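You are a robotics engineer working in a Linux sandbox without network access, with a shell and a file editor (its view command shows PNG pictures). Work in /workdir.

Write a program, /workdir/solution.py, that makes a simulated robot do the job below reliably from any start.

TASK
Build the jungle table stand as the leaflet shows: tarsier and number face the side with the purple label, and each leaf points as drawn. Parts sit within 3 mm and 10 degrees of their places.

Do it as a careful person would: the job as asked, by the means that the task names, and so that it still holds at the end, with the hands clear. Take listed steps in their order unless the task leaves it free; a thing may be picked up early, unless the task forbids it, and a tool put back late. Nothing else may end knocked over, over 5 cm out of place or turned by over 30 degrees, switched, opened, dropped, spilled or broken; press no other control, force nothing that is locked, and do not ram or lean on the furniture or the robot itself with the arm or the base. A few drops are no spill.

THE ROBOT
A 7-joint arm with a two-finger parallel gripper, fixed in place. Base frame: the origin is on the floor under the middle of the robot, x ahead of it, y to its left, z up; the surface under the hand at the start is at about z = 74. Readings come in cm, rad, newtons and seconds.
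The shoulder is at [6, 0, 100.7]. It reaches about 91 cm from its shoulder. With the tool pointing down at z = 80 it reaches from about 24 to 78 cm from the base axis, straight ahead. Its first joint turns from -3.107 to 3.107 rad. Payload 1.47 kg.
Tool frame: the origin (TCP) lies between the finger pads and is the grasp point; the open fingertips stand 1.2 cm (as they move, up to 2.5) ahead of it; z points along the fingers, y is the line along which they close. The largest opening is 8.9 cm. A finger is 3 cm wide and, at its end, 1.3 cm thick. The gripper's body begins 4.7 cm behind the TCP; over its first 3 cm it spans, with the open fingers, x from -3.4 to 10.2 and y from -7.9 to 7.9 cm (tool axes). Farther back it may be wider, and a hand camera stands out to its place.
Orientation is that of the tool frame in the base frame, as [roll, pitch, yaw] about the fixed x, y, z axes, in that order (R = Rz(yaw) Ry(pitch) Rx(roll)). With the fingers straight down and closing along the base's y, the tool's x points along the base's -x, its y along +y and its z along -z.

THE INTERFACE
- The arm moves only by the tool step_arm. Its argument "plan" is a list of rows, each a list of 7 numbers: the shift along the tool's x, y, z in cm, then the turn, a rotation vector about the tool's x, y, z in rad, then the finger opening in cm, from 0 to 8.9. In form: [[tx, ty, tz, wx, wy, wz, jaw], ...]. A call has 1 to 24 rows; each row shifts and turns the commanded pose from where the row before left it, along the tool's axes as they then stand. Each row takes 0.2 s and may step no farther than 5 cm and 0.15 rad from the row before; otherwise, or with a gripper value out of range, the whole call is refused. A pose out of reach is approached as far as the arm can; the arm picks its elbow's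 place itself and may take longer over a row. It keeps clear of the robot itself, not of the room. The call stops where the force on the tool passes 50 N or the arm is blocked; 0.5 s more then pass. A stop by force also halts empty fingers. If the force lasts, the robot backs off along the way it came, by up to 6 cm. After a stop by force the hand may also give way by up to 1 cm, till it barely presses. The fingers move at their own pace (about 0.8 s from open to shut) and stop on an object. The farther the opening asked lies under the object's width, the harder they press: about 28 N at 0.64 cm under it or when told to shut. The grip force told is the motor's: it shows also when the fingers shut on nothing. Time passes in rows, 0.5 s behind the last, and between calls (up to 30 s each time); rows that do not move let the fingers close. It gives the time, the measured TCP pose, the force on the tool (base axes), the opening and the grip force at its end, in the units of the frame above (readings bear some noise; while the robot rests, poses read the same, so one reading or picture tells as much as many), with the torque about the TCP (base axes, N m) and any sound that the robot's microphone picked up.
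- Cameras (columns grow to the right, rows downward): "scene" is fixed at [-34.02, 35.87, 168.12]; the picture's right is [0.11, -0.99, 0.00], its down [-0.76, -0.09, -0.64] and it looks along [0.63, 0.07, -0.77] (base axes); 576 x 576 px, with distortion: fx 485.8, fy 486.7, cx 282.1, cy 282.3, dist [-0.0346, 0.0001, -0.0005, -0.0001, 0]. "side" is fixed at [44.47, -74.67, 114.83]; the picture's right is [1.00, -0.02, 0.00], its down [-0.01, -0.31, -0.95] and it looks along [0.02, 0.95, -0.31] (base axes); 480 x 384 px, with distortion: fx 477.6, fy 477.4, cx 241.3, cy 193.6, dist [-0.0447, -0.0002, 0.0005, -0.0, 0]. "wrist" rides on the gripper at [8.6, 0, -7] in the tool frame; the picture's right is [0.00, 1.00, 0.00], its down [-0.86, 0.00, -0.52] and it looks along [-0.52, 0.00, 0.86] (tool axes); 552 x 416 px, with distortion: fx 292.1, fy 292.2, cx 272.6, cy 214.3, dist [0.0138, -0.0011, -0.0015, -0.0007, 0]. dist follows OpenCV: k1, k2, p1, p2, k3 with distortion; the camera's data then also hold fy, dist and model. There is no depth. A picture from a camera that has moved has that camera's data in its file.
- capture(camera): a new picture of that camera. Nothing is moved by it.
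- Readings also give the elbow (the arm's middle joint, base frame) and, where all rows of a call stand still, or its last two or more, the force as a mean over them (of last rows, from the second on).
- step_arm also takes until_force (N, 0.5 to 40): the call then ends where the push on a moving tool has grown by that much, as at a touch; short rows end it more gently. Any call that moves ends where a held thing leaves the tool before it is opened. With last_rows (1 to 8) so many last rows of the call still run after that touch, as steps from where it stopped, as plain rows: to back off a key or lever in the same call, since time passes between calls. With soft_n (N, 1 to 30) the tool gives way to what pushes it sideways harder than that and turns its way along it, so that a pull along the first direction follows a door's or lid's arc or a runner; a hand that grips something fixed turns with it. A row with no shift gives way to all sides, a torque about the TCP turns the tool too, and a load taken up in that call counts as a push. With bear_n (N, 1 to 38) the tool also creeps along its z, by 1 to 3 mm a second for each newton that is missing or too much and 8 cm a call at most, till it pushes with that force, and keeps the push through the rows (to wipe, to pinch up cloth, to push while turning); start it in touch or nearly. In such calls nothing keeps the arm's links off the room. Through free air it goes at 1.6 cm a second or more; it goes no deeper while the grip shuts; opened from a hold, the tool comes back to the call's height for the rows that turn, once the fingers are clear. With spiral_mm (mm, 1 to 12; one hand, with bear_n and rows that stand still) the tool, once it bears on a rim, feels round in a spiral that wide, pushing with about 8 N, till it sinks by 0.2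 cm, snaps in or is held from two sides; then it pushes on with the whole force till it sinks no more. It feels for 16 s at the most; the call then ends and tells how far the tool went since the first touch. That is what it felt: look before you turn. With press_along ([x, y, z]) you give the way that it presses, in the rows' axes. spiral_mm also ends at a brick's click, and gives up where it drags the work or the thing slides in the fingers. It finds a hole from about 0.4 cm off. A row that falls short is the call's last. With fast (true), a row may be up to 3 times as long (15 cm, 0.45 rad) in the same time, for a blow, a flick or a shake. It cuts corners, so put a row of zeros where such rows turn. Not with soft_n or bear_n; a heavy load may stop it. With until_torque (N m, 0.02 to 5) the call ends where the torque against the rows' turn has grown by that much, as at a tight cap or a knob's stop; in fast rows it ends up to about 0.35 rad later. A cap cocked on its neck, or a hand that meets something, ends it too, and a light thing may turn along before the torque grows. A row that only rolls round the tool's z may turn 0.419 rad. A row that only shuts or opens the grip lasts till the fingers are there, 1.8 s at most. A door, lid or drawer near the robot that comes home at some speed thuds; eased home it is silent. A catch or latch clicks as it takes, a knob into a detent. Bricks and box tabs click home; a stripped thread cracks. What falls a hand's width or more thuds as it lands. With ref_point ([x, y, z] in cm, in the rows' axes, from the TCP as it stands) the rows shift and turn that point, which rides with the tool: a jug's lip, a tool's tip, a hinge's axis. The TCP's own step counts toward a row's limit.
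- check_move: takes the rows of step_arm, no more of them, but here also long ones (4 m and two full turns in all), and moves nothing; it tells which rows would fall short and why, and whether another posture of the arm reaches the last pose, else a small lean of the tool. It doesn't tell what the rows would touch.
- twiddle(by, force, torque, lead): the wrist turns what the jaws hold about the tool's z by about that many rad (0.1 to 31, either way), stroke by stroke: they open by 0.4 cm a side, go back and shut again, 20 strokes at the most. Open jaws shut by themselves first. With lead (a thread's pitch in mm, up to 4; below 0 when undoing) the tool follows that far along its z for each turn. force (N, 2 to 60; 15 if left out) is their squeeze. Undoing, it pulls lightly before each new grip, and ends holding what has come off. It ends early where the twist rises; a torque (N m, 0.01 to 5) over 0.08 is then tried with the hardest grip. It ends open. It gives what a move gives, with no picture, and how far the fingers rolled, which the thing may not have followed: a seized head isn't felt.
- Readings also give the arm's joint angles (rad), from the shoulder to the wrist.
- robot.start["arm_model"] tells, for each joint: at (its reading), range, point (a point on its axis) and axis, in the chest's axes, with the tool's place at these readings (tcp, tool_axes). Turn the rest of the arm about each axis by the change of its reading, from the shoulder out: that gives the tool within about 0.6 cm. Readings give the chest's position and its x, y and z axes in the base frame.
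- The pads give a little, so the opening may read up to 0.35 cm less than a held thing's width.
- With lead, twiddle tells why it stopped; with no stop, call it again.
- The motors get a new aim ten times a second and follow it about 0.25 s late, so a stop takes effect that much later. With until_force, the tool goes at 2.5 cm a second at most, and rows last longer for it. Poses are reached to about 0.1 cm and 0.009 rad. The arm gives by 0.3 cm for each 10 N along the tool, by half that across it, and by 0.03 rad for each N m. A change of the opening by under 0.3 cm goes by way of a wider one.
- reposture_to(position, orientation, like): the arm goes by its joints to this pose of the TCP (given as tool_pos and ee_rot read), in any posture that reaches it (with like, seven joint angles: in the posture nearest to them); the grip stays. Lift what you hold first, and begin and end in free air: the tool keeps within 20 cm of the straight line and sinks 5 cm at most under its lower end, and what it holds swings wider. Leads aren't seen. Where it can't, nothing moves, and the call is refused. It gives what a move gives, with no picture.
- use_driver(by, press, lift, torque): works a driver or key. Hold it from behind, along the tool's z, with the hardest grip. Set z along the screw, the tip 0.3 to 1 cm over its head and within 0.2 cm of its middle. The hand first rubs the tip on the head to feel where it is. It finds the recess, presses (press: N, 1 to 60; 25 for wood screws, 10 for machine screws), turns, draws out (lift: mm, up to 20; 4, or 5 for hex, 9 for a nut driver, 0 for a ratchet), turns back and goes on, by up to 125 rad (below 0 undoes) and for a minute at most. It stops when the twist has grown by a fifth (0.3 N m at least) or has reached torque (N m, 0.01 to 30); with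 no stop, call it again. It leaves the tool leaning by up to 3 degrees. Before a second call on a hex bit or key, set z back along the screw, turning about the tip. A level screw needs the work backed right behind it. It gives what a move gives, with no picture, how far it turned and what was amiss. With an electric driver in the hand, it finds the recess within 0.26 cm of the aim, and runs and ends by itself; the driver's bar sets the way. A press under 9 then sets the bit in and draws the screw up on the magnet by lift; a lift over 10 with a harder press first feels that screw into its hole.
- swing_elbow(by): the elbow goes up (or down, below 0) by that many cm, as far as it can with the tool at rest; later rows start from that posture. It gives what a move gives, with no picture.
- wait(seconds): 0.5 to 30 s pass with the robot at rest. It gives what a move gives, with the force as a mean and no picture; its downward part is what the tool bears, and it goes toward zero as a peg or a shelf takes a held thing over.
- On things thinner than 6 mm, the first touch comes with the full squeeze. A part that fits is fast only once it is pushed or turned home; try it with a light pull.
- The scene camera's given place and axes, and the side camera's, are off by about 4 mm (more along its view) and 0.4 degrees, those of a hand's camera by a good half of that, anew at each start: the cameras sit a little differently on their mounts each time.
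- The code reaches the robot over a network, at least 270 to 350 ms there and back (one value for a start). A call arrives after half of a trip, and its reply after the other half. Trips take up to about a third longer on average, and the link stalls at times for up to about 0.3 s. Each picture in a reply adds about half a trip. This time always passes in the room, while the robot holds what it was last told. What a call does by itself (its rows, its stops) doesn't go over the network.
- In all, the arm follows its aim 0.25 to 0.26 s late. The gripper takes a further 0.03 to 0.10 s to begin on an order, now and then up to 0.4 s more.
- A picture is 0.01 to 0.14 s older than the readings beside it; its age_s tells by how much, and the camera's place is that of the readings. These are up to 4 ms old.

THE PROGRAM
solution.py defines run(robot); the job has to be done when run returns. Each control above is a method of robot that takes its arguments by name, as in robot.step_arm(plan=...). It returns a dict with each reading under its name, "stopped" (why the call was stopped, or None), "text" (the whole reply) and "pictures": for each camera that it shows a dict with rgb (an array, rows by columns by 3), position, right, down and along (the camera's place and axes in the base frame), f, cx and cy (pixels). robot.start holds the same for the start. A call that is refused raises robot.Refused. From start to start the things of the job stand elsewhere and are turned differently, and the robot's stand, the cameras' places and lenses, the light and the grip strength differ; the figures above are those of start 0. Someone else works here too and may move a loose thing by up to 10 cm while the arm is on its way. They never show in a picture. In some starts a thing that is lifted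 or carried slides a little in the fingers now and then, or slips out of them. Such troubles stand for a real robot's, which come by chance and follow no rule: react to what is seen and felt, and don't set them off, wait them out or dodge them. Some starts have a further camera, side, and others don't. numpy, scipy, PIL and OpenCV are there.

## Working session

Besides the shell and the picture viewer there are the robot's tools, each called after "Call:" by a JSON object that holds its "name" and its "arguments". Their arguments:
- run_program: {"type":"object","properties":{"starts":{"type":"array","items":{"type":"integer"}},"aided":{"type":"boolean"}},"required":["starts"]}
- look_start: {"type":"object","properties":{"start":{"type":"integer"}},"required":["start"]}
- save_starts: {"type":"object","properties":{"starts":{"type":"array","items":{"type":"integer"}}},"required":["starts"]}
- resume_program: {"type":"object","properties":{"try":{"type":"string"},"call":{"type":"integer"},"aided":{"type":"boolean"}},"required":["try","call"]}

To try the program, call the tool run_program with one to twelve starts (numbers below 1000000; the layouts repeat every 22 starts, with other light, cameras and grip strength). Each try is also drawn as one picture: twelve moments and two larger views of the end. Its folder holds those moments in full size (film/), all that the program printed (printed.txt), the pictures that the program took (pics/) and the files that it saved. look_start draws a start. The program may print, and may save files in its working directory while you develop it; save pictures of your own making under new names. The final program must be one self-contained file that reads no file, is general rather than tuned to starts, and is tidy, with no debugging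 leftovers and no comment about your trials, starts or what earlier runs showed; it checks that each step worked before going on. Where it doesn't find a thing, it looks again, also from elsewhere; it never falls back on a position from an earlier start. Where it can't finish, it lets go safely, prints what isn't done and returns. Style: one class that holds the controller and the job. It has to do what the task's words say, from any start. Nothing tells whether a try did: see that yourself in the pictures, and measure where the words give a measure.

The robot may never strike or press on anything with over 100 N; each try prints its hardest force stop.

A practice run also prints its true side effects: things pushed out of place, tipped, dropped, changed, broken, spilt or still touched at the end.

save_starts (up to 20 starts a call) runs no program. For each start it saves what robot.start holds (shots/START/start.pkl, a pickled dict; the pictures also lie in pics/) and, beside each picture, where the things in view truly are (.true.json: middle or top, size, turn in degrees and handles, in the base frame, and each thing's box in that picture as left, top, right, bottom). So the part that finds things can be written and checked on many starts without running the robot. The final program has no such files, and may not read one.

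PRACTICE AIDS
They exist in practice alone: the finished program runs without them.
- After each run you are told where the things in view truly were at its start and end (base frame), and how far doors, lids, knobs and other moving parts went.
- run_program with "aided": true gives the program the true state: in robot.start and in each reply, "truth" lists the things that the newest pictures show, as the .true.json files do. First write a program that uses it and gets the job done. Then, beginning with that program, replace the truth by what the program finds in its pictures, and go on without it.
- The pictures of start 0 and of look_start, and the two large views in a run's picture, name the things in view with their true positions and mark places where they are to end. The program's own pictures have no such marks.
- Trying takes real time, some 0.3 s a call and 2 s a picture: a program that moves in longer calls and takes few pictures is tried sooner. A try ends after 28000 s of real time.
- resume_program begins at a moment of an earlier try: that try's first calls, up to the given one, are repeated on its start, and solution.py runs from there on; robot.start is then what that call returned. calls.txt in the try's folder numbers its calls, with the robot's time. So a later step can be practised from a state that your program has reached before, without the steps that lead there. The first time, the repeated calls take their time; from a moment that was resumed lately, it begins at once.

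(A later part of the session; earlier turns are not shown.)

```bash
cd /workdir && ls && wc -l src/*.py
```

```text
dev
pics
runs
shots
solution.py
src
start0
v
  212 src/a_geo.py
  217 src/b_vis.py
  270 src/c_find.py
  268 src/d_plan.py
  536 src/e_job.py
 1503 total
```

```bash
cd /workdir && cat src/e_job.py
```

```text
# ---------------------------------------------------------------- the job

# The leaflet's steps, each with the part's kind, the step whose peg it takes (None for the plinth's),
# its place from that part, its turn from the plinth, and how much of the peg stands free.
# The purple label faces -y, and a leaf that is not turned points to the right, along x.
STEPS = {
    'stump': ('stump', None, (0, 1.2, 2.2), 0, 1.4),
    'left flower': ('flower', None, (-4.31, -3.3, 2.2), 0, 1.2),
    'right flower': ('flower', None, (4.31, -3.3, 2.2), 0, 1.2),
    'body': ('body', 'stump', (0, 0, 2.38), 0, 1.4),
    'head': ('head', 'body', (0, 0, 4.18), 0, 1.4),
    'left ear': ('ear', 'head', (-1.45, 0, 4.0), 0, 0.9),
    'right ear': ('ear', 'head', (1.45, 0, 4.0), 0, 0.9),
    'low left cane': ('cane', None, (-8.01, 2, 2.2), 0, 1.4),
    'low right cane': ('cane', None, (8.01, 2, 2.2), 0, 1.4),
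    'left leaf': ('leaf', 'low left cane', (0, 0, 5.21), np.pi, 2.6),
    'right leaf': ('leaf', 'low right cane', (0, 0, 5.21), 0, 2.6),
    'middle left cane': ('cane', 'low left cane', (0, 0, 6.4), 0, 1.4),
    'top right cane': ('cane', 'low right cane', (0, 0, 6.4), 0, 1.4),
    'back leaf': ('leaf', 'middle left cane', (0, 0, 5.21), np.pi / 2, 2.6),
    'top left cane': ('cane', 'middle left cane', (0, 0, 6.4), 0, 1.4),
    'sign': ('sign', 'top right cane', (0, 0, 5.21), 0, 2.6),
    'crown': ('crown', 'top left cane', (0, 0, 5.21), 0, 2.6),
}
STEPS = {name: Record(name=name, kind=kind, on=on, place=shift(*place) @ turn(z=yaw), peg=free)
         for name, (kind, on, place, yaw, free) in STEPS.items()}
OVER_PARTS = TABLE + 9.5


def drawn_place(name):
    """Where the leaflet shows a part, in the plinth's frame."""
    return np.eye(4) if name is None else drawn_place(STEPS[name].on) @ STEPS[name].place


@lru_cache(None)
def stand_shape(names):
    """The plinth with these parts on it, as one shape."""
    return build(SHAPES['plinth'] + [(colour, carry(drawn_place(name), points))
                                     for name in names for colour, points in SHAPES[STEPS[name].kind]])


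def cloud_of(things):
    return np.vstack([np.zeros((0, 3))] + [carry(thing.pose, skin_of(thing.kind)) for thing in things])


def without(things, thing):
    return [other for other in things if other is not thing]


class StandBuilder:
    """Finds the parts and puts them on their pegs. A step that goes wrong raises RuntimeError and is begun anew."""

    def __init__(self, robot):
        self.robot = robot
        self.jaw = WIDE
        self.note(robot.start)
        self.mount, self.white = np.eye(4), np.ones(3)
        self.table = self.plinth = self.held = self.lost_at = None
        self.room, self.bumps = np.zeros((2, 0, 3))
        self.loose, self.seated = [], ()
        self.random = np.random.default_rng(0)

    # ------------------------------------------------------------ what is where

    def stand(self, names=None):
        return [Record(kind='plinth', pose=self.plinth)] + [
            Record(kind=STEPS[name].kind, pose=self.plinth @ drawn_place(name))
            for name in (self.seated if names is None else names)] if self.plinth is not None else []

    def things(self, but=None):
        return self.stand() + without(self.loose, but)

    def cloud(self, but=None):
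        return np.vstack([self.room, cloud_of(self.things(but))])

    def to_do(self):
        return [step for step in STEPS.values() if step.name not in self.seated]

    def boxes(self):
        """The hand, with what it holds."""
        boxes = hand_boxes(round(max(self.gap, self.jaw), 1))
        if self.held:
            corners = carry(self.held.pose, shape_of(self.held.kind).corners)
            boxes = np.vstack([boxes, [[corners.min(0), corners.max(0)]]])
        return boxes

    # ------------------------------------------------------------ moving

    def note(self, reply, aim=None):
        """Takes in a reply. Rows count from the commanded pose, so that is tracked beside the measured one."""
        self.tool = shift(*reply['tool_pos']) @ turn(*Rotation.from_euler('xyz', reply['ee_rot']).as_rotvec())
        self.gap, self.joints = reply['finger_gap'], reply['joint angles']
        self.load = np.array([reply['ft_force'], reply['wrist_torque']])
        self.aim = self.tool
        if aim is not None and not reply['stopped']:
            miss = (self.tool - aim)[:3, 3]
            if np.linalg.norm(miss) < 0.25 and angle_between(aim, self.tool) < 0.01:
                self.aim = shift(*miss / 2) @ aim
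        return reply['stopped']

    def follow(self, poses, pace=4.0, **options):
        """Moves through the poses, and tells why the arm stopped early if it did."""
        rows = rows_for(self.aim, poses, self.jaw, pace)
        for first in range(0, len(rows), 24):
            some = rows[first:first + 24]
            stopped = self.note(self.robot.step_arm(plan=[row.numbers for row in some], **options), some[-1].end)
            if stopped:
                break
        if self.held and (self.gap < 0.25 or 'left the tool' in (stopped or '')):
            self.held, self.lost_at, lost = None, self.tool[:3, 3], self.held
            raise RuntimeError(f'the {lost.kind} has left the fingers')
        return stopped

    def move(self, *poses, pace=4.0):
        stopped = self.follow(poses, pace)
        if np.linalg.norm((self.tool - poses[-1])[:3, 3]) > 0.6 or angle_between(self.tool, poses[-1]) > 0.04:
            raise RuntimeError(f'the arm fell short of its goal ({stopped})')

    def set_jaw(self, width):
        if width != self.jaw:
            self.jaw = width
            self.follow([self.aim])

    def rise(self, by):
        self.follow([within_reach(raised(self.aim, by * share)) for share in (0.2, 0.5, 1)], pace=2.0)

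    def travel(self, goal):
        """Goes up, across and down, no higher than it takes to clear everything."""
        if abs(self.joints[2]) > 0.45 and lowest(self.tool, self.boxes()).min() > OVER_PARTS - 1:
            self.note(self.robot.swing_elbow(by=20))
        boxes, cloud, routes = self.boxes(), self.cloud(), []
        for extra in (0, 2, 4, 7, 10, 14, 18, 23, 28):
            level = max(self.aim[2, 3], goal[2, 3]) + extra
            start, end = (within_reach(raised(pose, level - pose[2, 3])) for pose in (self.aim, goal))
            path = [start, *arc(start, end, 4.0)]
            if lowest(np.array(path), boxes).min() > OVER_PARTS - 0.3:
                routes.append((min(clearance(pose, boxes, cloud) for pose in path), path))
                if routes[-1][0] > 2.2:
                    break
        least, path = max(routes, key=lambda route: route[0], default=(0, []))
        if least < 0.3:
            raise RuntimeError('there is no clear way for the hand')
        self.move(path[0], *path, path[-1], goal, pace=4.8)

    def unwind(self):
        """Brings the arm, high over the table, to a posture with the elbow up and the wrist mid-range."""
        pose = from_polar(bearing(self.tool[:3, 3]), 40, max(self.tool[2, 3], 104), 0, -0.3, 0)
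        self.note(self.robot.reposture_to(
            position=pose[:3, 3].tolist(), orientation=Rotation.from_matrix(pose[:3, :3]).as_euler('xyz').tolist(),
            like=joints_for(pose).tolist()))

    # ------------------------------------------------------------ looking

    def look(self):
        picture = self.robot.capture(camera='wrist')['pictures']['wrist']
        given = camera_pose(picture)
        view = make_view(picture, given @ self.mount, self.white)
        view.tool = given @ inverse(CAMERA)
        view.hand = [(finger_shape(round(self.gap, 1)), view.tool)]
        return view

    def look_at(self, point, count, near=16.0, spread=0.75):
        """Views of a point from several sides."""
        poses, costs, sights = lookouts(point, near, OVER_PARTS)
        costs, cloud, chosen = costs + self.random.uniform(0, 0.1, len(costs)), self.cloud(), []
        while len(chosen) < count and np.isfinite(costs).any():
            apart_by = np.arccos((sights @ sights[chosen].T).clip(-1, 1)).min(1, initial=spread)
            best = np.argmin(costs - 3 * apart_by)
            costs[best] = np.inf
            if headroom(poses[best], hand_boxes(WIDE), cloud) > 2:
                chosen.append(best)
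        if not chosen:
            raise RuntimeError('there is no free place to look from')
        views = []
        for pose in sorted(poses[chosen], key=lambda pose: to_polar(pose)[5]):
            self.travel(pose)
            self.set_jaw(WIDE)
            views.append(self.look())
        return views

    def sweep(self, distance, lean, bearings):
        views, cloud = [], self.cloud()
        for way in np.radians(bearings):
            pose = from_polar(way, distance, 101, 0, -np.radians(lean), 0)
            while clearance(pose, hand_boxes(WIDE), cloud) < 3 and pose[2, 3] < 112:
                pose = within_reach(raised(pose, 3))
            self.travel(pose)
            self.set_jaw(WIDE)
            views.append(self.look())
        return views

    def overview(self, aside=0):
        return (self.sweep(38, 28, np.arange(-58, 87, 36) + aside)
                + self.sweep(55, 47, np.arange(86, -55, -28) + aside))

    def survey(self):
        """Finds the table, the leaflet, the plinth and the parts, and how the camera sits on the hand."""
        self.unwind()
        views = self.overview()
        outward = self.sweep(50, 70, range(-55, 100, 22))
        self.white = white_of(views)
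        for view in views + outward:
            view.rgb /= np.float32(self.white)
        self.table = map_table(views)
        leaflet = find_leaflet(views[5:] + outward)
        self.room = np.vstack([self.table.wall, leaflet.skin])
        self.table.top &= ~leaflet.shade
        self.plinth = find_plinth(views, self.table)
        if self.plinth is None:
            self.plinth = find_plinth(self.overview(15), self.table)
        if self.plinth is None:
            raise RuntimeError('the plinth is nowhere to be seen')
        close = self.look_at(carry(self.plinth, 3 * UP), 5, near=18, spread=1.0)
        self.mount, self.plinth = fit_mount(shape_of('plinth'), self.plinth, close)
        for view in views:
            view.pose = view.pose @ self.mount
        self.loose = [part for part in find_parts(views, self.table, FOLD, self.stand(), False) if part.score > 0.5]
        self.review(views)

    def missing(self, kind):
        """How many more parts of a kind are needed than are known."""
        return sum(step.kind == kind for step in self.to_do()) - sum(part.kind == kind for part in self.loose)

    def is_gone(self, part, views):
        seen = agreement(shape_of(part.kind), part.pose, views, solids_of(self.things(part)))
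        return seen.inside < 0.25 and seen.area > 0.15 * shape_of(part.kind).radius ** 2

    def review(self, views):
        """Forgets the loose parts that the views miss, and looks in them for the missing ones."""
        self.loose = [part for part in self.loose if not self.is_gone(part, views)]
        kinds = [kind for kind in FOLD if self.missing(kind) > 0]
        for part in find_parts(views, self.table, kinds, self.things(), True) if kinds else []:
            if part.score > 0.45 and self.missing(part.kind) > 0:
                self.loose.append(part)

    def search(self, kind):
        """Looks for a missing part: first where it was lost, then all over the table."""
        if self.lost_at is not None:
            self.review(self.look_at(np.r_[self.lost_at[:2], TABLE], 2, near=28))
        self.lost_at = None
        if self.missing(kind) > 0:
            self.review(self.overview(self.random.uniform(-12, 12)))
        if not any(part.kind == kind for part in self.loose):
            raise RuntimeError(f'no {kind} is to be seen')

    def measure(self, part):
        """Looks closely at a loose part, and at what is round it."""
        views = self.look_at(middle_of(part), 2)
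        others = self.things(part)
        turns = {'cane': spins(3, 4), 'stump': spins(3, 4), 'flower': spins(2, 6), 'ear': spins(4)}
        guesses = [refine(part.kind, part.pose @ spin, views, solids_of(others)) for spin in turns.get(part.kind, spins(1))]
        if max(guess.score for guess in guesses) < 0.62:
            guesses += [guess for guess in find_parts(views, self.table, [part.kind], others, True) if apart(guess, part) < 12]
        best = max(guesses, key=lambda guess: guess.score)
        if best.score < 0.45:
            self.loose, self.lost_at = without(self.loose, part), middle_of(part)
            raise RuntimeError(f'the {part.kind} is not where it was')
        moved = apart(best, part) > 3
        part.pose, part.score, part.views = best.pose, best.score, views
        self.review(views)
        return self.measure(part) if moved else part

    def track_stand(self, views, others=()):
        """Brings the plinth's pose up to date."""
        result = fit(stand_shape(self.seated), self.plinth, views, [0.3, 0.3, 0.03, 0.002, 0.002, 0.02],
                     [*solids_of(self.loose), *others])
        if result.match < 0.25:
            raise RuntimeError('the stand is not where it was')
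        self.plinth = levelled(result.pose)

    def find_seat(self, step, views, others=()):
        """Where the part of a step belongs, on its peg as that stands now."""
        self.track_stand(views, others)
        drawn = self.plinth @ drawn_place(step.name)
        if step.on is None:
            return drawn
        rest = solids_of(self.stand(without(self.seated, step.on)))
        support = fit(shape_of(STEPS[step.on].kind), self.plinth @ drawn_place(step.on), views,
                      [0.15, 0.15, 0.02, 0.005, 0.005, 0.05], [*rest, *others], reaches=(4, 3, 2, 2))
        seat = support.pose @ step.place
        return shift(*seat[:3, 3]) @ turn(z=heading(drawn) + 0.6 * wrap(heading(seat) - heading(drawn)))

    def measure_held(self, view):
        """Brings the pose of the part in the fingers up to date."""
        shape, pose = shape_of(self.held.kind), view.tool @ self.held.pose
        result = fit(shape, pose, [view], [0.12, 0.12, 0.02, 0.01, 0.01, 0.02], reaches=(4, 3, 2, 2))
        slid = fit(shape, pose, [view], [0.3, 0.3, 0.4, 0.06, 0.06, 0.06], reaches=(12, 8, 6, 4, 3, 2))
        if slid.match > result.match + 0.12:
            result = slid
        if result.match > 0.25:
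            self.held.pose = inverse(view.tool) @ result.pose
        return result

    # ------------------------------------------------------------ choosing grips

    def at_source(self, part, grips, cloud):
        floor = max(carry(part.pose, shape_of(part.kind).corners)[:, 2].min(), TABLE)
        return judge(grips, part.pose, floor, np.vstack([cloud, self.bumps]))

    def at_seat(self, step, grips, cloud):
        """How the grips suit a part's seat. Those that hide the part from the camera cost more."""
        seat = self.plinth @ drawn_place(step.name)
        goals = [judge(grips, seat @ spin, TABLE + 2.2, cloud) for spin in spins(FOLD[step.kind])]
        for goal in goals:
            goal.cost += 4 * (grips.pose[:, 2, 0] - 0.17).clip(0)
        return goals

    def at_spots(self, part, grips, cloud, tilt):
        """How they suit some free places on the bare table, well within reach, with the part raised to a tilt."""
        shape = shape_of(part.kind)
        margin = cv2.distanceTransform(np.uint8(self.table.bare & self.table.top), cv2.DIST_L2, 3)
        spots = CELLS[margin > max(shape.radius, 3)]
        taken = np.vstack([cloud, cloud_of(self.stand(STEPS))])
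        free = cKDTree(taken[:, :2]).query(spots[:, :2])[0] - shape.radius
        off = np.abs(np.linalg.norm((spots - SHOULDER)[:, :2], axis=1) - 48)
        worth = (free.clip(max=8) - 0.4 * (off - 8).clip(0) - 0.03 * np.linalg.norm(spots - part.pose[:3, 3], axis=1)
                 + 0.3 * cell_value(margin, spots).clip(max=9) + self.random.uniform(0, 0.5, len(spots)))
        chosen = []
        for spot in spots[free > 1.5][np.argsort(-worth[free > 1.5])]:
            if len(chosen) < 2 and all(np.linalg.norm(spot - other) > 10 for other in chosen):
                chosen.append(spot)
        lean = turn(*unit(np.cross(part.pose[:3, 2], UP)) * (tilt_of(part.pose) - tilt)) @ part.pose
        rests = [grounded(part.kind, spin @ lean, 0) for spin in spins(12)]
        return [judge(grips, shift(*spot - carry(rest, shape.middle) * [1, 1, 0]) @ rest, TABLE, cloud)
                for spot in chosen for rest in rests]

    def in_the_way(self, grip, pose, but):
        """The loose part that comes nearest to the hand in a grip."""
        boxes = hand_boxes(opening(grip.width))
        return min(without(self.loose, but), key=lambda part: headroom(pose @ grip.pose, boxes, cloud_of([part])))

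    def parts_for(self, kind):
        """The loose parts that are to be used, in their order: those near the stand go first."""
        parts = sorted((part for part in self.loose if part.kind == kind), key=lambda part: -part.score)
        return sorted(parts[:len(parts) + min(self.missing(kind), 0)],
                      key=lambda part: np.linalg.norm((part.pose - self.plinth)[:2, 3]))

    def hemmed_in(self):
        """A part that the growing stand would make hard to get at."""
        for kind in FOLD:
            steps = [step.name for step in self.to_do() if step.kind == kind]
            for part, name in zip(self.parts_for(kind), steps):
                names = list(STEPS)[:list(STEPS).index(name)]
                cloud = cloud_of(self.stand(names))
                if len(names) > len(self.seated) + 1 and np.linalg.norm((cloud - middle_of(part))[:, :2], axis=1).min() < 10:
                    grips = grip_set(fine_rows(kind))
                    now, then = (best_grip(grips, self.at_source(part, grips, things), [ANYWHERE])
                                 for things in (cloud_of(self.stand()), cloud))
                    if now and (then is None or then.cost > now.cost + 2.5):
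                        return part
        return None

    # ------------------------------------------------------------ handling

    def feel_bump(self):
        """Presses lightly on what has stopped the fingers, and notes where the force says it is."""
        self.follow([self.aim] * 3)
        free = self.load
        self.follow([raised(self.aim, -0.45)] * 4)
        force, torque = self.load - free
        if force[2] > 2.5:
            spot = np.cross(force, 100 * torque) / (force @ force)
            level = lowest(self.tool, self.boxes()).min() - self.tool[2, 3]
            spot += self.tool[:3, 3] + force * (level - spot[2]) / force[2]
            self.bumps = np.vstack([self.bumps, spot + lathe((0.5, 0), (0.5, -0.5), sides=8)])

    def pick(self, part, grip):
        """Takes hold of a measured part and lifts it."""
        self.set_jaw(opening(grip.width))
        grasp = part.pose @ grip.pose
        self.travel(within_reach(raised(grasp, max(OVER_PARTS - lowest(grasp, self.boxes()).min(), 4.5))))
        view = self.look()
        if any(self.is_gone(other, [view]) for other in self.loose if apart(other, part) < 12):
            self.lost_at = middle_of(part)
            self.review([view])
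            raise RuntimeError('something has been moved')
        part.pose = fit(shape_of(part.kind), part.pose, [*part.views, view], [0.2, 0.2, 0.2, 0.02, 0.02, 0.05],
                        solids_of(self.things(part)), reaches=(3, 2, 2)).pose
        grasp = part.pose @ grip.pose
        self.follow([within_reach(raised(grasp, 4)), raised(grasp, 1), grasp], pace=1.0, until_force=5)
        if np.linalg.norm((self.tool - grasp)[:3, 3]) > 0.4:
            self.feel_bump()
            raise RuntimeError(f'the fingers met something beside the {part.kind}')
        self.set_jaw(0.0)
        if not 0.6 * grip.width < self.gap < 1.1 * grip.width + 0.15:
            self.set_jaw(opening(grip.width))
            raise RuntimeError(f'the fingers did not close on the {part.kind} as they should')
        slip = (inverse(grasp) @ self.tool)[:3, 3] * [1, 0, 1]
        self.held = Record(kind=part.kind, pose=shift(*-slip) @ inverse(grip.pose), width=grip.width, source=part.pose)
        self.loose, self.bumps = without(self.loose, part), np.zeros((0, 3))
        self.rise(4)

    def let_go(self):
        held, self.held = self.held, None
        self.set_jaw(opening(held.width))
        self.rise(6.5)

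    def holding_at(self, pose, height=0.0):
        """The tool pose that puts the held part at, or above, a pose."""
        return raised(pose, height) @ inverse(self.held.pose)

    def set_down(self, pose):
        """Puts the held part on a free place of the table."""
        self.travel(within_reach(self.holding_at(pose, OVER_PARTS - TABLE)))
        planned = self.holding_at(pose)
        self.measure_held(self.look())
        tool = self.holding_at(pose)
        if lowest(tool, self.boxes()[:-1]).min() < TABLE + 0.1 or not arm_for(tool).can:
            tool = planned
        self.move(within_reach(raised(tool, 5)), raised(tool, 1.5), pace=2.0)
        self.follow([raised(tool, -1)], pace=0.25, until_force=3)
        part = Record(kind=self.held.kind, pose=self.tool @ self.held.pose, score=0.9)
        self.let_go()
        self.loose.append(part)
        return part

    def put_away(self):
        """Frees the hand of the part that it holds."""
        part = Record(kind=self.held.kind, pose=self.tool @ self.held.pose)
        grips = grip_set([(inverse(self.held.pose), self.held.width, 0.0)])
        grip = best_grip(grips, ANYWHERE, self.at_spots(part, grips, self.cloud(), 0))
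        self.set_down(grip.goal if grip else self.held.source)

    def move_aside(self, part, depth=0):
        """Brings a measured part to a free place, as nearly upright as it can; or first a part that is in the way."""
        tilt, cloud = tilt_of(part.pose), self.cloud(part)
        grips = grip_set(rough_rows(part) + fine_rows(part.kind) * (tilt < 0.7))
        source = self.at_source(part, grips, cloud)
        for less in np.unique(np.minimum((0, 0.7, 1.1, 4) if part.kind == 'leaf' else (0, np.pi / 2, 4), tilt)):
            grip = best_grip(grips, source, self.at_spots(part, grips, cloud, less))
            if grip:
                self.pick(part, grip)
                self.set_down(grip.goal).moved = tilt < 0.7
                return
        grip = best_grip(grips, self.at_source(part, grips, np.vstack([self.room, cloud_of(self.stand())])), [ANYWHERE])
        if grip is None or depth > 1 or len(self.loose) < 2:
            self.bumps = np.zeros((0, 3))
            raise RuntimeError(f'the {part.kind} cannot be gripped where it is')
        self.move_aside(self.measure(self.in_the_way(grip, part.pose, part)), depth + 1)

    def press(self, seat):
        """Lowers the held part onto its peg as long as it gives, and tells how far above its seat it ends."""
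        heights = [np.inf]
        goal = self.holding_at(seat, -0.5)
        while len(heights) < 3 or heights[-2] - heights[-1] > 0.12:
            self.follow([goal], pace=0.4, until_force=6)
            heights.append((self.tool @ self.held.pose - seat)[2, 3])
            if heights[-1] < 0.3:
                break
            goal = raised(self.aim, -heights[-1] - 0.5)
        return heights[-1]

    def insert(self, step, seat):
        """Carries the held part to its peg, pushes it home and lets go."""
        hover = step.peg + 3
        self.travel(within_reach(self.holding_at(seat, max(hover, OVER_PARTS - seat[2, 3]))))
        for attempt in range(5):
            self.move(within_reach(self.holding_at(seat, hover)), pace=2.0)
            view = self.look()
            held = self.measure_held(view)
            if held.match < 0.25:
                raise RuntimeError(f'the {step.kind} sits badly in the fingers')
            found = self.find_seat(step, [view], [(shape_of(step.kind), held.pose)])
            seat = min((found @ spin for spin in spins(FOLD[step.kind])), key=lambda pose: angle_between(pose, seat))
            aside = shift(*self.random.normal(0, 0.025 * attempt, 2))
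            self.move(self.holding_at(aside @ seat, step.peg + 1.2), self.holding_at(aside @ seat, step.peg + 0.4), pace=1.0)
            if self.press(aside @ seat) < 0.3:
                return self.let_go()
        raise RuntimeError(f'the {step.name} does not go onto its peg')

    def check(self, step, views):
        """How the part of a step sits on its peg."""
        shape, rest = shape_of(step.kind), without(self.seated, step.name)
        seat, others = self.plinth @ drawn_place(step.name), solids_of(self.stand(rest))
        result = fit(shape, seat, views, [0.06, 0.06, 0.5, 0.02, 0.02, 0.08], others)
        seen = agreement(shape, result.pose, views, others)
        off = inverse(seat) @ result.pose
        result.there = seen.inside > 0.5 and result.match > 0.3
        result.home = result.there and off[2, 3] < 0.3 and abs(heading(off)) < 0.17
        return result

    # ------------------------------------------------------------ the steps

    def do_step(self, step):
        """Fetches a part and seats it, or moves a part to where that can be done."""
        if self.missing(step.kind) > 0:
            self.search(step.kind)
        early = self.hemmed_in()
        if early:
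            return self.move_aside(self.measure(early))
        part = self.measure(self.parts_for(step.kind)[0])
        grips, cloud = grip_set(fine_rows(part.kind)), self.cloud(part)
        seats = self.at_seat(step, grips, cloud)
        ideal = best_grip(grips, ANYWHERE, self.at_seat(step, grips, np.vstack([self.room, cloud_of(self.stand())])))
        if ideal is None:
            raise RuntimeError('the hand has no room at the peg')
        if best_grip(grips, ANYWHERE, seats, ideal.cost + 2) is None:
            return self.move_aside(self.measure(self.in_the_way(ideal, ideal.goal, part)))
        limit = np.inf if getattr(part, 'moved', False) else ideal.cost + 2.8
        grip = best_grip(grips, self.at_source(part, grips, cloud), seats, limit) if tilt_of(part.pose) < 0.7 else None
        if grip is None:
            return self.move_aside(part)
        self.pick(part, grip)
        self.insert(step, grip.goal)
        result = self.check(step, [self.look()])
        if not result.home:
            result = self.check(step, self.look_at(carry(result.pose, shape_of(step.kind).middle), 2))
        if not result.there:
            self.lost_at = result.pose[:3, 3]
            raise RuntimeError(f'the {step.name} did not stay on its peg')
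        self.seated += (step.name,)

    def work(self):
        self.survey()
        for step in STEPS.values():
            troubled = False
            for _ in range(8):
                try:
                    if troubled:
                        self.rise(5)
                    if self.held:
                        self.put_away()
                    troubled = False
                    self.do_step(step)
                except RuntimeError as trouble:
                    print(f'{step.name}: {trouble}')
                    troubled = True
                if step.name in self.seated:
                    break
            else:
                break
        self.rise(8)


def run(robot):
    StandBuilder(robot).work()
```

```bash
cd /workdir && cat src/a_geo.py src/b_vis.py
```

```text
"""Builds the jungle table stand, step by step as its leaflet shows.

Each part is known by its shape and colours. The hand's camera finds it, measures it
on the table and again in the fingers, and checks it once it sits on its peg.
Lengths are in cm and angles in rad; a pose is a 4 x 4 matrix.
"""
from functools import lru_cache
from itertools import combinations, permutations, product
from types import SimpleNamespace as Record

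import cv2
import numpy as np
from scipy.spatial import ConvexHull, cKDTree
from scipy.spatial.transform import Rotation

# ---------------------------------------------------------------- poses

UP = np.array([0.0, 0.0, 1.0])


def unit(v):
    v = np.asarray(v, float)
    return v / np.maximum(np.linalg.norm(v, axis=-1, keepdims=True), 1e-12)


def wrap(angle, period=2 * np.pi):
    return (angle + period / 2) % period - period / 2


def shift(x=0.0, y=0.0, z=0.0):
    pose = np.eye(4)
    pose[:3, 3] = x, y, z
    return pose


def turn(x=0.0, y=0.0, z=0.0):
    """The pose that turns by a rotation vector."""
    pose = np.eye(4)
    pose[:3, :3] = cv2.Rodrigues(np.array([x, y, z], float))[0]
    return pose


def inverse(pose):
    back = np.eye(4)
    back[:3, :3] = pose[:3, :3].T
    back[:3, 3] = -pose[:3, :3].T @ pose[:3, 3]
    return back


def carry(pose, points):
    return np.asarray(points, float) @ pose[:3, :3].T + pose[:3, 3]


def rotation_of(pose):
    return Rotation.from_matrix(pose[:3, :3]).as_rotvec()


def heading(pose):
    return np.arctan2(pose[1, 0] - pose[0, 1], pose[0, 0] + pose[1, 1])


def tilt_of(pose):
    return np.arccos(np.clip(pose[2, 2], -1, 1))


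def angle_between(one, two):
    return np.linalg.norm(rotation_of(inverse(one) @ two))


def raised(pose, by):
    return shift(z=by) @ pose


def nudge(pose, step, about):
    """The pose, shifted by step[:3] and turned by step[3:] about a point."""
    return shift(*(about + step[:3])) @ turn(*step[3:]) @ shift(*-about) @ pose


# ---------------------------------------------------------------- shapes of the parts

def box(x0, x1, y0, y1, z0, z1):
    return np.array([[x, y, z] for x in (x0, x1) for y in (y0, y1) for z in (z0, z1)], float)


def lathe(*rings, oval=1.0, sides=28):
    """Rings of (radius, height) round the z axis."""
    a = np.arange(sides) * 2 * np.pi / sides
    return np.vstack([np.c_[r * np.cos(a), oval * r * np.sin(a), np.full(sides, z)] for r, z in rings])


def peg(width, foot, top, bevel, x=0.0, y=0.0):
    a, b = width / 2, width / 2 - bevel
    return np.vstack([box(-a, a, -a, a, foot, top - bevel), box(-b, b, -b, b, foot, top)]) + [x, y, 0]


def rod(start, end, radius, end_radius=None):
    axis = np.subtract(end, start)
    swing = unit(np.cross(UP, axis)) * np.arccos(unit(axis)[2])
    rings = (radius, 0), (end_radius or radius, np.linalg.norm(axis))
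    return carry(shift(*start) @ turn(*swing), lathe(*rings, sides=16))


def blade(root, tip, width, thick, belly, full, part=(0.0, 1.0)):
    """A pointed leaf from root to tip, both given as (x, z)."""
    t = np.linspace(*part, 15)
    half = width / 2 * np.sin(np.pi * t ** belly).clip(1e-3) ** full
    dx, dz = np.subtract(tip, root)
    flat = np.vstack([np.c_[t * np.hypot(dx, dz), side * half, np.full(len(t), z)]
                      for side in (-1, 1) for z in (-thick / 2, thick / 2)])
    return carry(shift(root[0], 0, root[1]) @ turn(y=-np.arctan2(dz, dx)), flat)


def mirrored(*solids):
    return [(colour, points * [side, 1, 1]) for colour, points in solids for side in (1, -1)]


def around(count, *solids):
    return [(colour, carry(turn(z=2 * np.pi * k / count), points)) for colour, points in solids for k in range(count)]


def slab(outline, y0, y1):
    """A plate, mirrored about x = 0, from (x, z) points."""
    return np.array([[side * x, y, z] for x, z in outline for side in (1, -1) for y in (y0, y1)], float)


#SHAPES


def build(solids):
    """Turns convex solids into what is needed to draw them and to find their edges."""
    pieces, samples = [], []
    for colour, points in solids:
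        hull = ConvexHull(points)
        corners = points[hull.vertices]
        middle = (corners.max(0) + corners.min(0)) / 2
        pieces.append(Record(colour=colour, corners=corners, middle=middle,
                             radius=np.linalg.norm(corners - middle, axis=1).max(),
                             planes=np.unique(hull.equations.round(6), axis=0)))
        for face, others in enumerate(hull.neighbors):
            for k, other in enumerate(others):
                one, two = hull.equations[[face, other], :3]
                if other < face or one @ two > 0.99999:
                    continue
                a, b = points[np.delete(hull.simplices[face], k)]
                length = np.linalg.norm(b - a)
                count = max(1, round(length / 0.22))
                samples += [[*(a + (b - a) * (i + 0.5) / count), *((b - a) / length), *one, *two,
                             length / count, len(pieces) - 1] for i in range(count)]
    samples = np.array(samples)
    corners = np.vstack([p.corners for p in pieces])
    middle = (corners.max(0) + corners.min(0)) / 2
    return Record(pieces=pieces, corners=corners, middle=middle,
                  radius=np.linalg.norm(corners - middle, axis=1).max(),
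                  point=samples[:, :3], along=samples[:, 3:6], one=samples[:, 6:9], two=samples[:, 9:12],
                  length=samples[:, 12], piece=samples[:, 13].astype(int))


@lru_cache(None)
def shape_of(kind):
    return build(SHAPES['plinth'][1:] if kind == 'pegs' else SHAPES[kind])


@lru_cache(None)
def skin_of(kind):
    """Points all over the surface of a part."""
    spacing = 0.8 if kind == 'plinth' else 0.4
    points = []
    for _, solid in SHAPES[kind]:
        for a, b, c in solid[ConvexHull(solid).simplices]:
            count = int(max(np.linalg.norm([b - a, c - a, c - b], axis=1)) / spacing) + 1
            i, j = np.triu_indices(count + 1)
            points.append(a + np.outer(i, b - a) / count + np.outer(j - i, c - a) / count)
    points = np.vstack(points)
    points = points[np.argsort(-np.linalg.norm(points - shape_of(kind).middle, axis=1))]
    return points[np.unique(np.round(points / spacing), axis=0, return_index=True)[1]]


# How many times in a full turn each part looks the same.
FOLD = {'cane': 4, 'stump': 4, 'crown': 4, 'flower': 6, 'sign': 2, 'ear': 1, 'head': 1, 'body': 1, 'leaf': 1}


def spins(count, fold=1):
    return [turn(z=2 * np.pi * k / count / fold) for k in range(count)]


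def grounded(kind, pose, level):
    return raised(pose, level - carry(pose, shape_of(kind).corners)[:, 2].min())


@lru_cache(None)
def leans_of(kind, lying):
    """The ways in which a part may stand, and if asked also lie, on a level surface."""
    downs = [-UP, turn(y=-0.36)[:3, :3] @ -UP] if kind == 'leaf' else [-UP]
    if lying:
        solids = [points for _, points in SHAPES[kind]]
        centre = np.average([points.mean(0) for points in solids], 0, [ConvexHull(p).volume for p in solids])
        planes = ConvexHull(np.vstack(solids)).equations
        height = -(planes[:, :3] @ centre + planes[:, 3])
        overhang = ((centre + planes[:, :3] * height[:, None]) @ planes[:, :3].T + planes[:, 3]).max(1)
        for k in np.argsort(height):
            twins = np.array([carry(spin, planes[k, :3]) for spin in spins(FOLD[kind])])
            if overhang[k] < 0.03 and (twins @ np.transpose(downs)).max() < 0.88:
                downs.append(planes[k, :3])
    return [turn(*unit(np.cross(down, -UP) + [1e-9, 0, 0]) * np.arccos(np.clip(-down[2], -1, 1))) for down in downs]


@lru_cache(None)
def rests_of(kind, lying):
    """All those ways, turned to every side, on the level z = 0."""
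    upright = spins({'leaf': 18, 'flower': 1, 'cane': 1, 'stump': 1}.get(kind, 12 // FOLD[kind]), FOLD[kind])
    return [grounded(kind, spin @ lean, 0) for lean in leans_of(kind, lying)
            for spin in (upright if tilt_of(lean) < 0.4 else spins(14))]
# ---------------------------------------------------------------- pictures

#COLOURS
NAMES = list(COLOURS)
TINT = np.array([COLOURS[name][:2] for name in NAMES])
SPREAD = np.array([COLOURS[name][2:4] for name in NAMES])
HAND = len(NAMES)
OPPONENTS = np.array([[1.0, -1.0, 0.0], [0.5, 0.5, -1.0], [0.17, 0.17, 0.17]], np.float32).T


def tint(rgb):
    """Red against green and yellow against blue, whatever the brightness."""
    return rgb @ OPPONENTS[:, :2] / (rgb.sum(-1, keepdims=True) + 10)


def unlikeness(tints, colour):
    """By how many spreads the tints differ from a colour, along it and across it."""
    way = unit(TINT[colour])
    off = tints - TINT[colour]
    along = off[..., 0] * way[..., 0] + off[..., 1] * way[..., 1]
    across = off[..., 1] * way[..., 0] - off[..., 0] * way[..., 1]
    return np.hypot(along / SPREAD[colour, 0], across / SPREAD[colour, 1])


def camera_pose(picture):
    axes = np.array([picture['right'], picture['down'], picture['along']], float).T
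    return shift(*picture['position']) @ turn(*Rotation.from_matrix(axes).as_rotvec())


def make_view(picture, pose, white):
    return Record(rgb=picture['rgb'].astype(np.float32) / np.float32(white), pose=pose, hand=[], likeness=None,
                  focal=np.array([picture['f'], picture.get('fy', picture['f'])], float),
                  centre=np.array([picture['cx'], picture['cy']], float),
                  lens=np.array(picture.get('dist', np.zeros(5)), float))


def project(view, points):
    """Pixels and depths of points."""
    local = (points - view.pose[:3, 3]) @ view.pose[:3, :3]
    depth = local[..., 2]
    x, y = np.moveaxis(local[..., :2] / np.maximum(depth, 0.5)[..., None], -1, 0).clip(-3, 3)
    k1, k2, p1, p2, k3 = view.lens
    r = np.minimum(x * x + y * y, 3)
    bulge = 1 + r * (k1 + r * (k2 + r * k3))
    bent = np.stack([x * bulge + 2 * p1 * x * y + p2 * (r + 2 * x * x),
                     y * bulge + 2 * p2 * x * y + p1 * (r + 2 * y * y)], -1)
    return bent * view.focal + view.centre, depth


def sight_lines(view, pixels):
    bent = (np.asarray(pixels, float).reshape(-1, 1, 2) - view.centre) / view.focal
    flat = cv2.undistortPoints(bent, np.eye(3), view.lens).reshape(-1, 2)
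    return unit(np.c_[flat, np.ones(len(flat))] @ view.pose[:3, :3].T)


def on_level(view, pixels, z):
    lines = sight_lines(view, pixels)
    return view.pose[:3, 3] + lines * ((z - view.pose[2, 3]) / np.minimum(lines[:, 2:], -1e-3))


def in_frame(view, pixels, margin):
    size = np.array(view.rgb.shape[1::-1])
    return ((pixels >= margin) & (pixels <= size - 1 - margin)).all(-1)


def pick_pixels(image, pixels):
    pixels = pixels.astype(np.float32)
    return cv2.remap(image, pixels[..., 0], pixels[..., 1], cv2.INTER_LINEAR, borderMode=cv2.BORDER_REPLICATE)


# ---------------------------------------------------------------- fitting a shape to its edges

def first_hits(eye, lines, things):
    """For each sight line the depth, colour, normal, thing and piece that it meets first."""
    count = len(lines)
    hit = Record(depth=np.full(count, np.inf), colour=np.full(count, -1), normal=np.zeros((count, 3)),
                 thing=np.full(count, -1), piece=np.full(count, -1))
    for t, (shape, pose) in enumerate(things):
        start, ways = carry(inverse(pose), eye), lines @ pose[:3, :3]

        def passing(ball):
            to = ball.middle - start
            return np.flatnonzero(to @ to - (ways @ to) ** 2 < ball.radius ** 2)

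        for p, piece in enumerate(shape.pieces if len(passing(shape)) else []):
            near = passing(piece)
            slope = ways[near] @ piece.planes[:, :3].T + 1e-12
            reach = -(piece.planes[:, :3] @ start + piece.planes[:, 3]) / slope
            entry = np.where(slope < 0, reach, -np.inf)
            face = entry.argmax(1)
            depth = entry[np.arange(len(near)), face]
            met = (depth > 0) & (depth < np.where(slope > 0, reach, np.inf).min(1)) & (depth < hit.depth[near])
            rows = near[met]
            hit.depth[rows], hit.thing[rows], hit.piece[rows] = depth[met], t, p
            hit.colour[rows] = NAMES.index(piece.colour) if piece.colour in COLOURS else HAND
            hit.normal[rows] = piece.planes[face[met], :3] @ pose[:3, :3].T
    return hit


def outline(shape, pose, view, others=()):
    """The edge points of a shape that a view should show, with the colours on both sides."""
    eye = view.pose[:3, 3]
    sight = unit(shape.point - carry(inverse(pose), eye))
    one, two = (sight * shape.one).sum(1), (sight * shape.two).sum(1)
    rim = one * two < 0
    crease = (one < -0.15) & (two < -0.15) & ((shape.one * shape.two).sum(1) < 0.6)
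    index = np.flatnonzero(rim | crease)
    out = unit(np.cross(sight[index], shape.along[index]))
    out *= np.where((out * (shape.one + shape.two)[index]).sum(1) < 0, -1, 1)[:, None]
    point, out = carry(pose, shape.point[index]), out @ pose[:3, :3].T
    count = len(index)
    lines = unit(np.vstack([point - 0.04 * out, point + 0.1 * out]) - eye)
    hit = first_hits(eye, lines, [(shape, pose), *others, *view.hand])
    inner, outer = slice(0, count), slice(count, None)
    behind = hit.depth[outer] - np.linalg.norm(point - eye, axis=1)
    bent = (hit.normal[inner] * hit.normal[outer]).sum(1) < 0.7
    marked = (hit.colour[inner] != hit.colour[outer]) | (behind > 0.6) | bent
    pixel, depth = project(view, point)
    keep = ((hit.thing[inner] == 0) & (hit.piece[inner] == shape.piece[index]) & marked & (behind > -0.45)
            & (hit.colour[outer] != HAND) & in_frame(view, pixel, 5) & (depth > 3))
    span = shape.length[index] * np.linalg.norm(np.cross(sight[index], shape.along[index]), axis=1)
    return Record(index=index[keep], local=shape.point[index[keep]], out=(out @ pose[:3, :3])[keep],
                  inner=hit.colour[inner][keep], outer=hit.colour[outer][keep],
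                  weight=np.minimum(span * view.focal[0] / depth.clip(3) / 4, 1)[keep])


def find_edges(line, pose, view, reach):
    """How many pixels outside each outline point its edge lies, and how clearly it shows."""
    point = carry(pose, line.local)
    pixel, depth = project(view, point)
    local = (point - view.pose[:3, 3]) @ view.pose[:3, :3]
    out = line.out @ pose[:3, :3].T
    pull = out * (view.focal[0] / depth.clip(1))[:, None]
    normal = unit((out @ view.pose[:3, :2]))
    stretch = np.linalg.norm(np.c_[normal, -(normal * local[:, :2]).sum(1) / depth.clip(1)], axis=1)
    offsets = np.arange(-reach - 2.5, reach + 2.51, 0.5)
    across = normal[:, ::-1] * [1, -1]
    profile = sum(pick_pixels(view.rgb, (pixel + side * across)[:, None] + offsets[:, None] * normal[:, None])
                  for side in (-1, 0, 1)) / 3
    inside = (profile[:, :-10] + profile[:, 1:-9] + profile[:, 2:-8]) / 3
    outside = (profile[:, 10:] + profile[:, 9:-1] + profile[:, 8:-2]) / 3
    slope = np.linalg.norm((profile[:, 2:] - profile[:, :-2]) @ OPPONENTS, axis=2)
    slope = (slope[:, :-2] + 2 * slope[:, 1:-1] + slope[:, 2:]) / 4
    before, here, after = slope[:, 2:-4], slope[:, 3:-3], slope[:, 4:-2]
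    first, second = tint(inside), tint(outside)
    contrast = (np.linalg.norm(first - second, axis=2) / 0.12
                + np.abs(np.log((inside.sum(2) + 10) / (outside.sum(2) + 10))) / 0.9)
    own = 1 / (1 + (unlikeness(first, line.inner[:, None]) / 3.5) ** 4)
    known = (line.outer >= 0)[:, None]
    other = np.where(known, 1 / (1 + (unlikeness(second, line.outer.clip(0)[:, None]) / 3.5) ** 4),
                     1 - 0.6 / (1 + (unlikeness(second, line.inner[:, None]) / 2.5) ** 4))
    clear = np.tanh(contrast) * own * (0.3 + 0.7 * other) * ((here >= before) & (here > after))
    best = (clear * np.exp(-0.5 * (offsets[5:-5] / (0.8 * reach)) ** 2)).argmax(1)
    rows = np.arange(len(best))
    before, here, after = before[rows, best], here[rows, best], after[rows, best]
    fine = ((before - after) / np.minimum(before - 2 * here + after, -1e-6) / 4).clip(-0.3, 0.3)
    return Record(point=point, pull=pull * stretch[:, None], off=offsets[5:-5][best] + fine,
                  clear=clear[rows, best], weight=line.weight)


def motion_rows(edges, about):
    """How the edge points move in the picture for a small shift and turn about a point."""
    return np.c_[edges.pull, np.cross(edges.point - about, edges.pull)]


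def trust(edges, rest, reach):
    return edges.weight * edges.clear / (1 + (rest / (0.3 * reach)) ** 2) / 0.7 ** 2


def fit(shape, pose, views, give, others=(), reaches=(6, 4, 3, 2, 2), anchor=None):
    """Moves a pose till the shape's outline lies on the edges in all views.

    give holds how far it may well be from the anchor: three shifts and three turns, in base axes.
    """
    anchor = pose if anchor is None else anchor
    stiff = 1 / np.square(give)
    for count, reach in enumerate(reaches):
        if count % 2 == 0:
            lines = [(outline(shape, pose, view, others), view) for view in views]
        found = [find_edges(line, pose, view, reach) for line, view in lines if len(line.index)]
        if not found:
            return Record(pose=pose, match=0.0, seen=0.0, doubt=np.array(give, float))
        edges = Record(**{key: np.concatenate([vars(e)[key] for e in found]) for key in vars(found[0])})
        about = pose[:3, 3]
        rows = motion_rows(edges, about)
        drift = np.r_[about - anchor[:3, 3], rotation_of(pose @ inverse(anchor))]
        step = np.zeros(6)
        for scale in (2 * reach, reach, reach):
            weight = trust(edges, edges.off - rows @ step, scale)
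            normal = rows.T * weight @ rows + np.diag(stiff)
            step = np.linalg.solve(normal, rows.T @ (weight * edges.off) - stiff * drift)
        pose = nudge(pose, step, about)
    close = edges.clear / (1 + ((edges.off - rows @ step) / 0.9) ** 4)
    return Record(pose=pose, match=close @ edges.weight / edges.weight.sum(), seen=edges.weight.sum(),
                  doubt=np.sqrt(np.diag(np.linalg.inv(normal))))


def fit_mount(shape, pose, views):
    """How the camera really sits on the hand, from views of one level thing from many sides."""
    stiff = 1 / np.square([3, 3, 1, 0.3, 0.3, 0.4, 0.005, 0.005, 0.005])
    given = [view.pose for view in views]
    mount = np.zeros(6)
    for reach in (8, 6, 4, 3, 2, 2):
        normal, pull = np.diag(stiff), -stiff * np.r_[0, 0, 0, mount]
        for view in views:
            line = outline(shape, pose, view)
            if len(line.index):
                edges = find_edges(line, pose, view, reach)
                own = -motion_rows(edges, view.pose[:3, 3]).reshape(-1, 3) @ view.pose[:3, :3]
                rows = np.c_[motion_rows(edges, pose[:3, 3])[:, [0, 1, 5]], own.reshape(-1, 6)]
                weight = trust(edges, edges.off, 1.5 * reach)
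                normal, pull = normal + rows.T * weight @ rows, pull + rows.T @ (weight * edges.off)
        step = np.linalg.solve(normal, pull)
        pose, mount = shift(*step[:2]) @ pose @ turn(z=step[2]), mount + step[3:]
        for view, place in zip(views, given):
            view.pose = place @ shift(*mount[:3]) @ turn(*mount[3:])
    return shift(*mount[:3]) @ turn(*mount[3:]), pose
```

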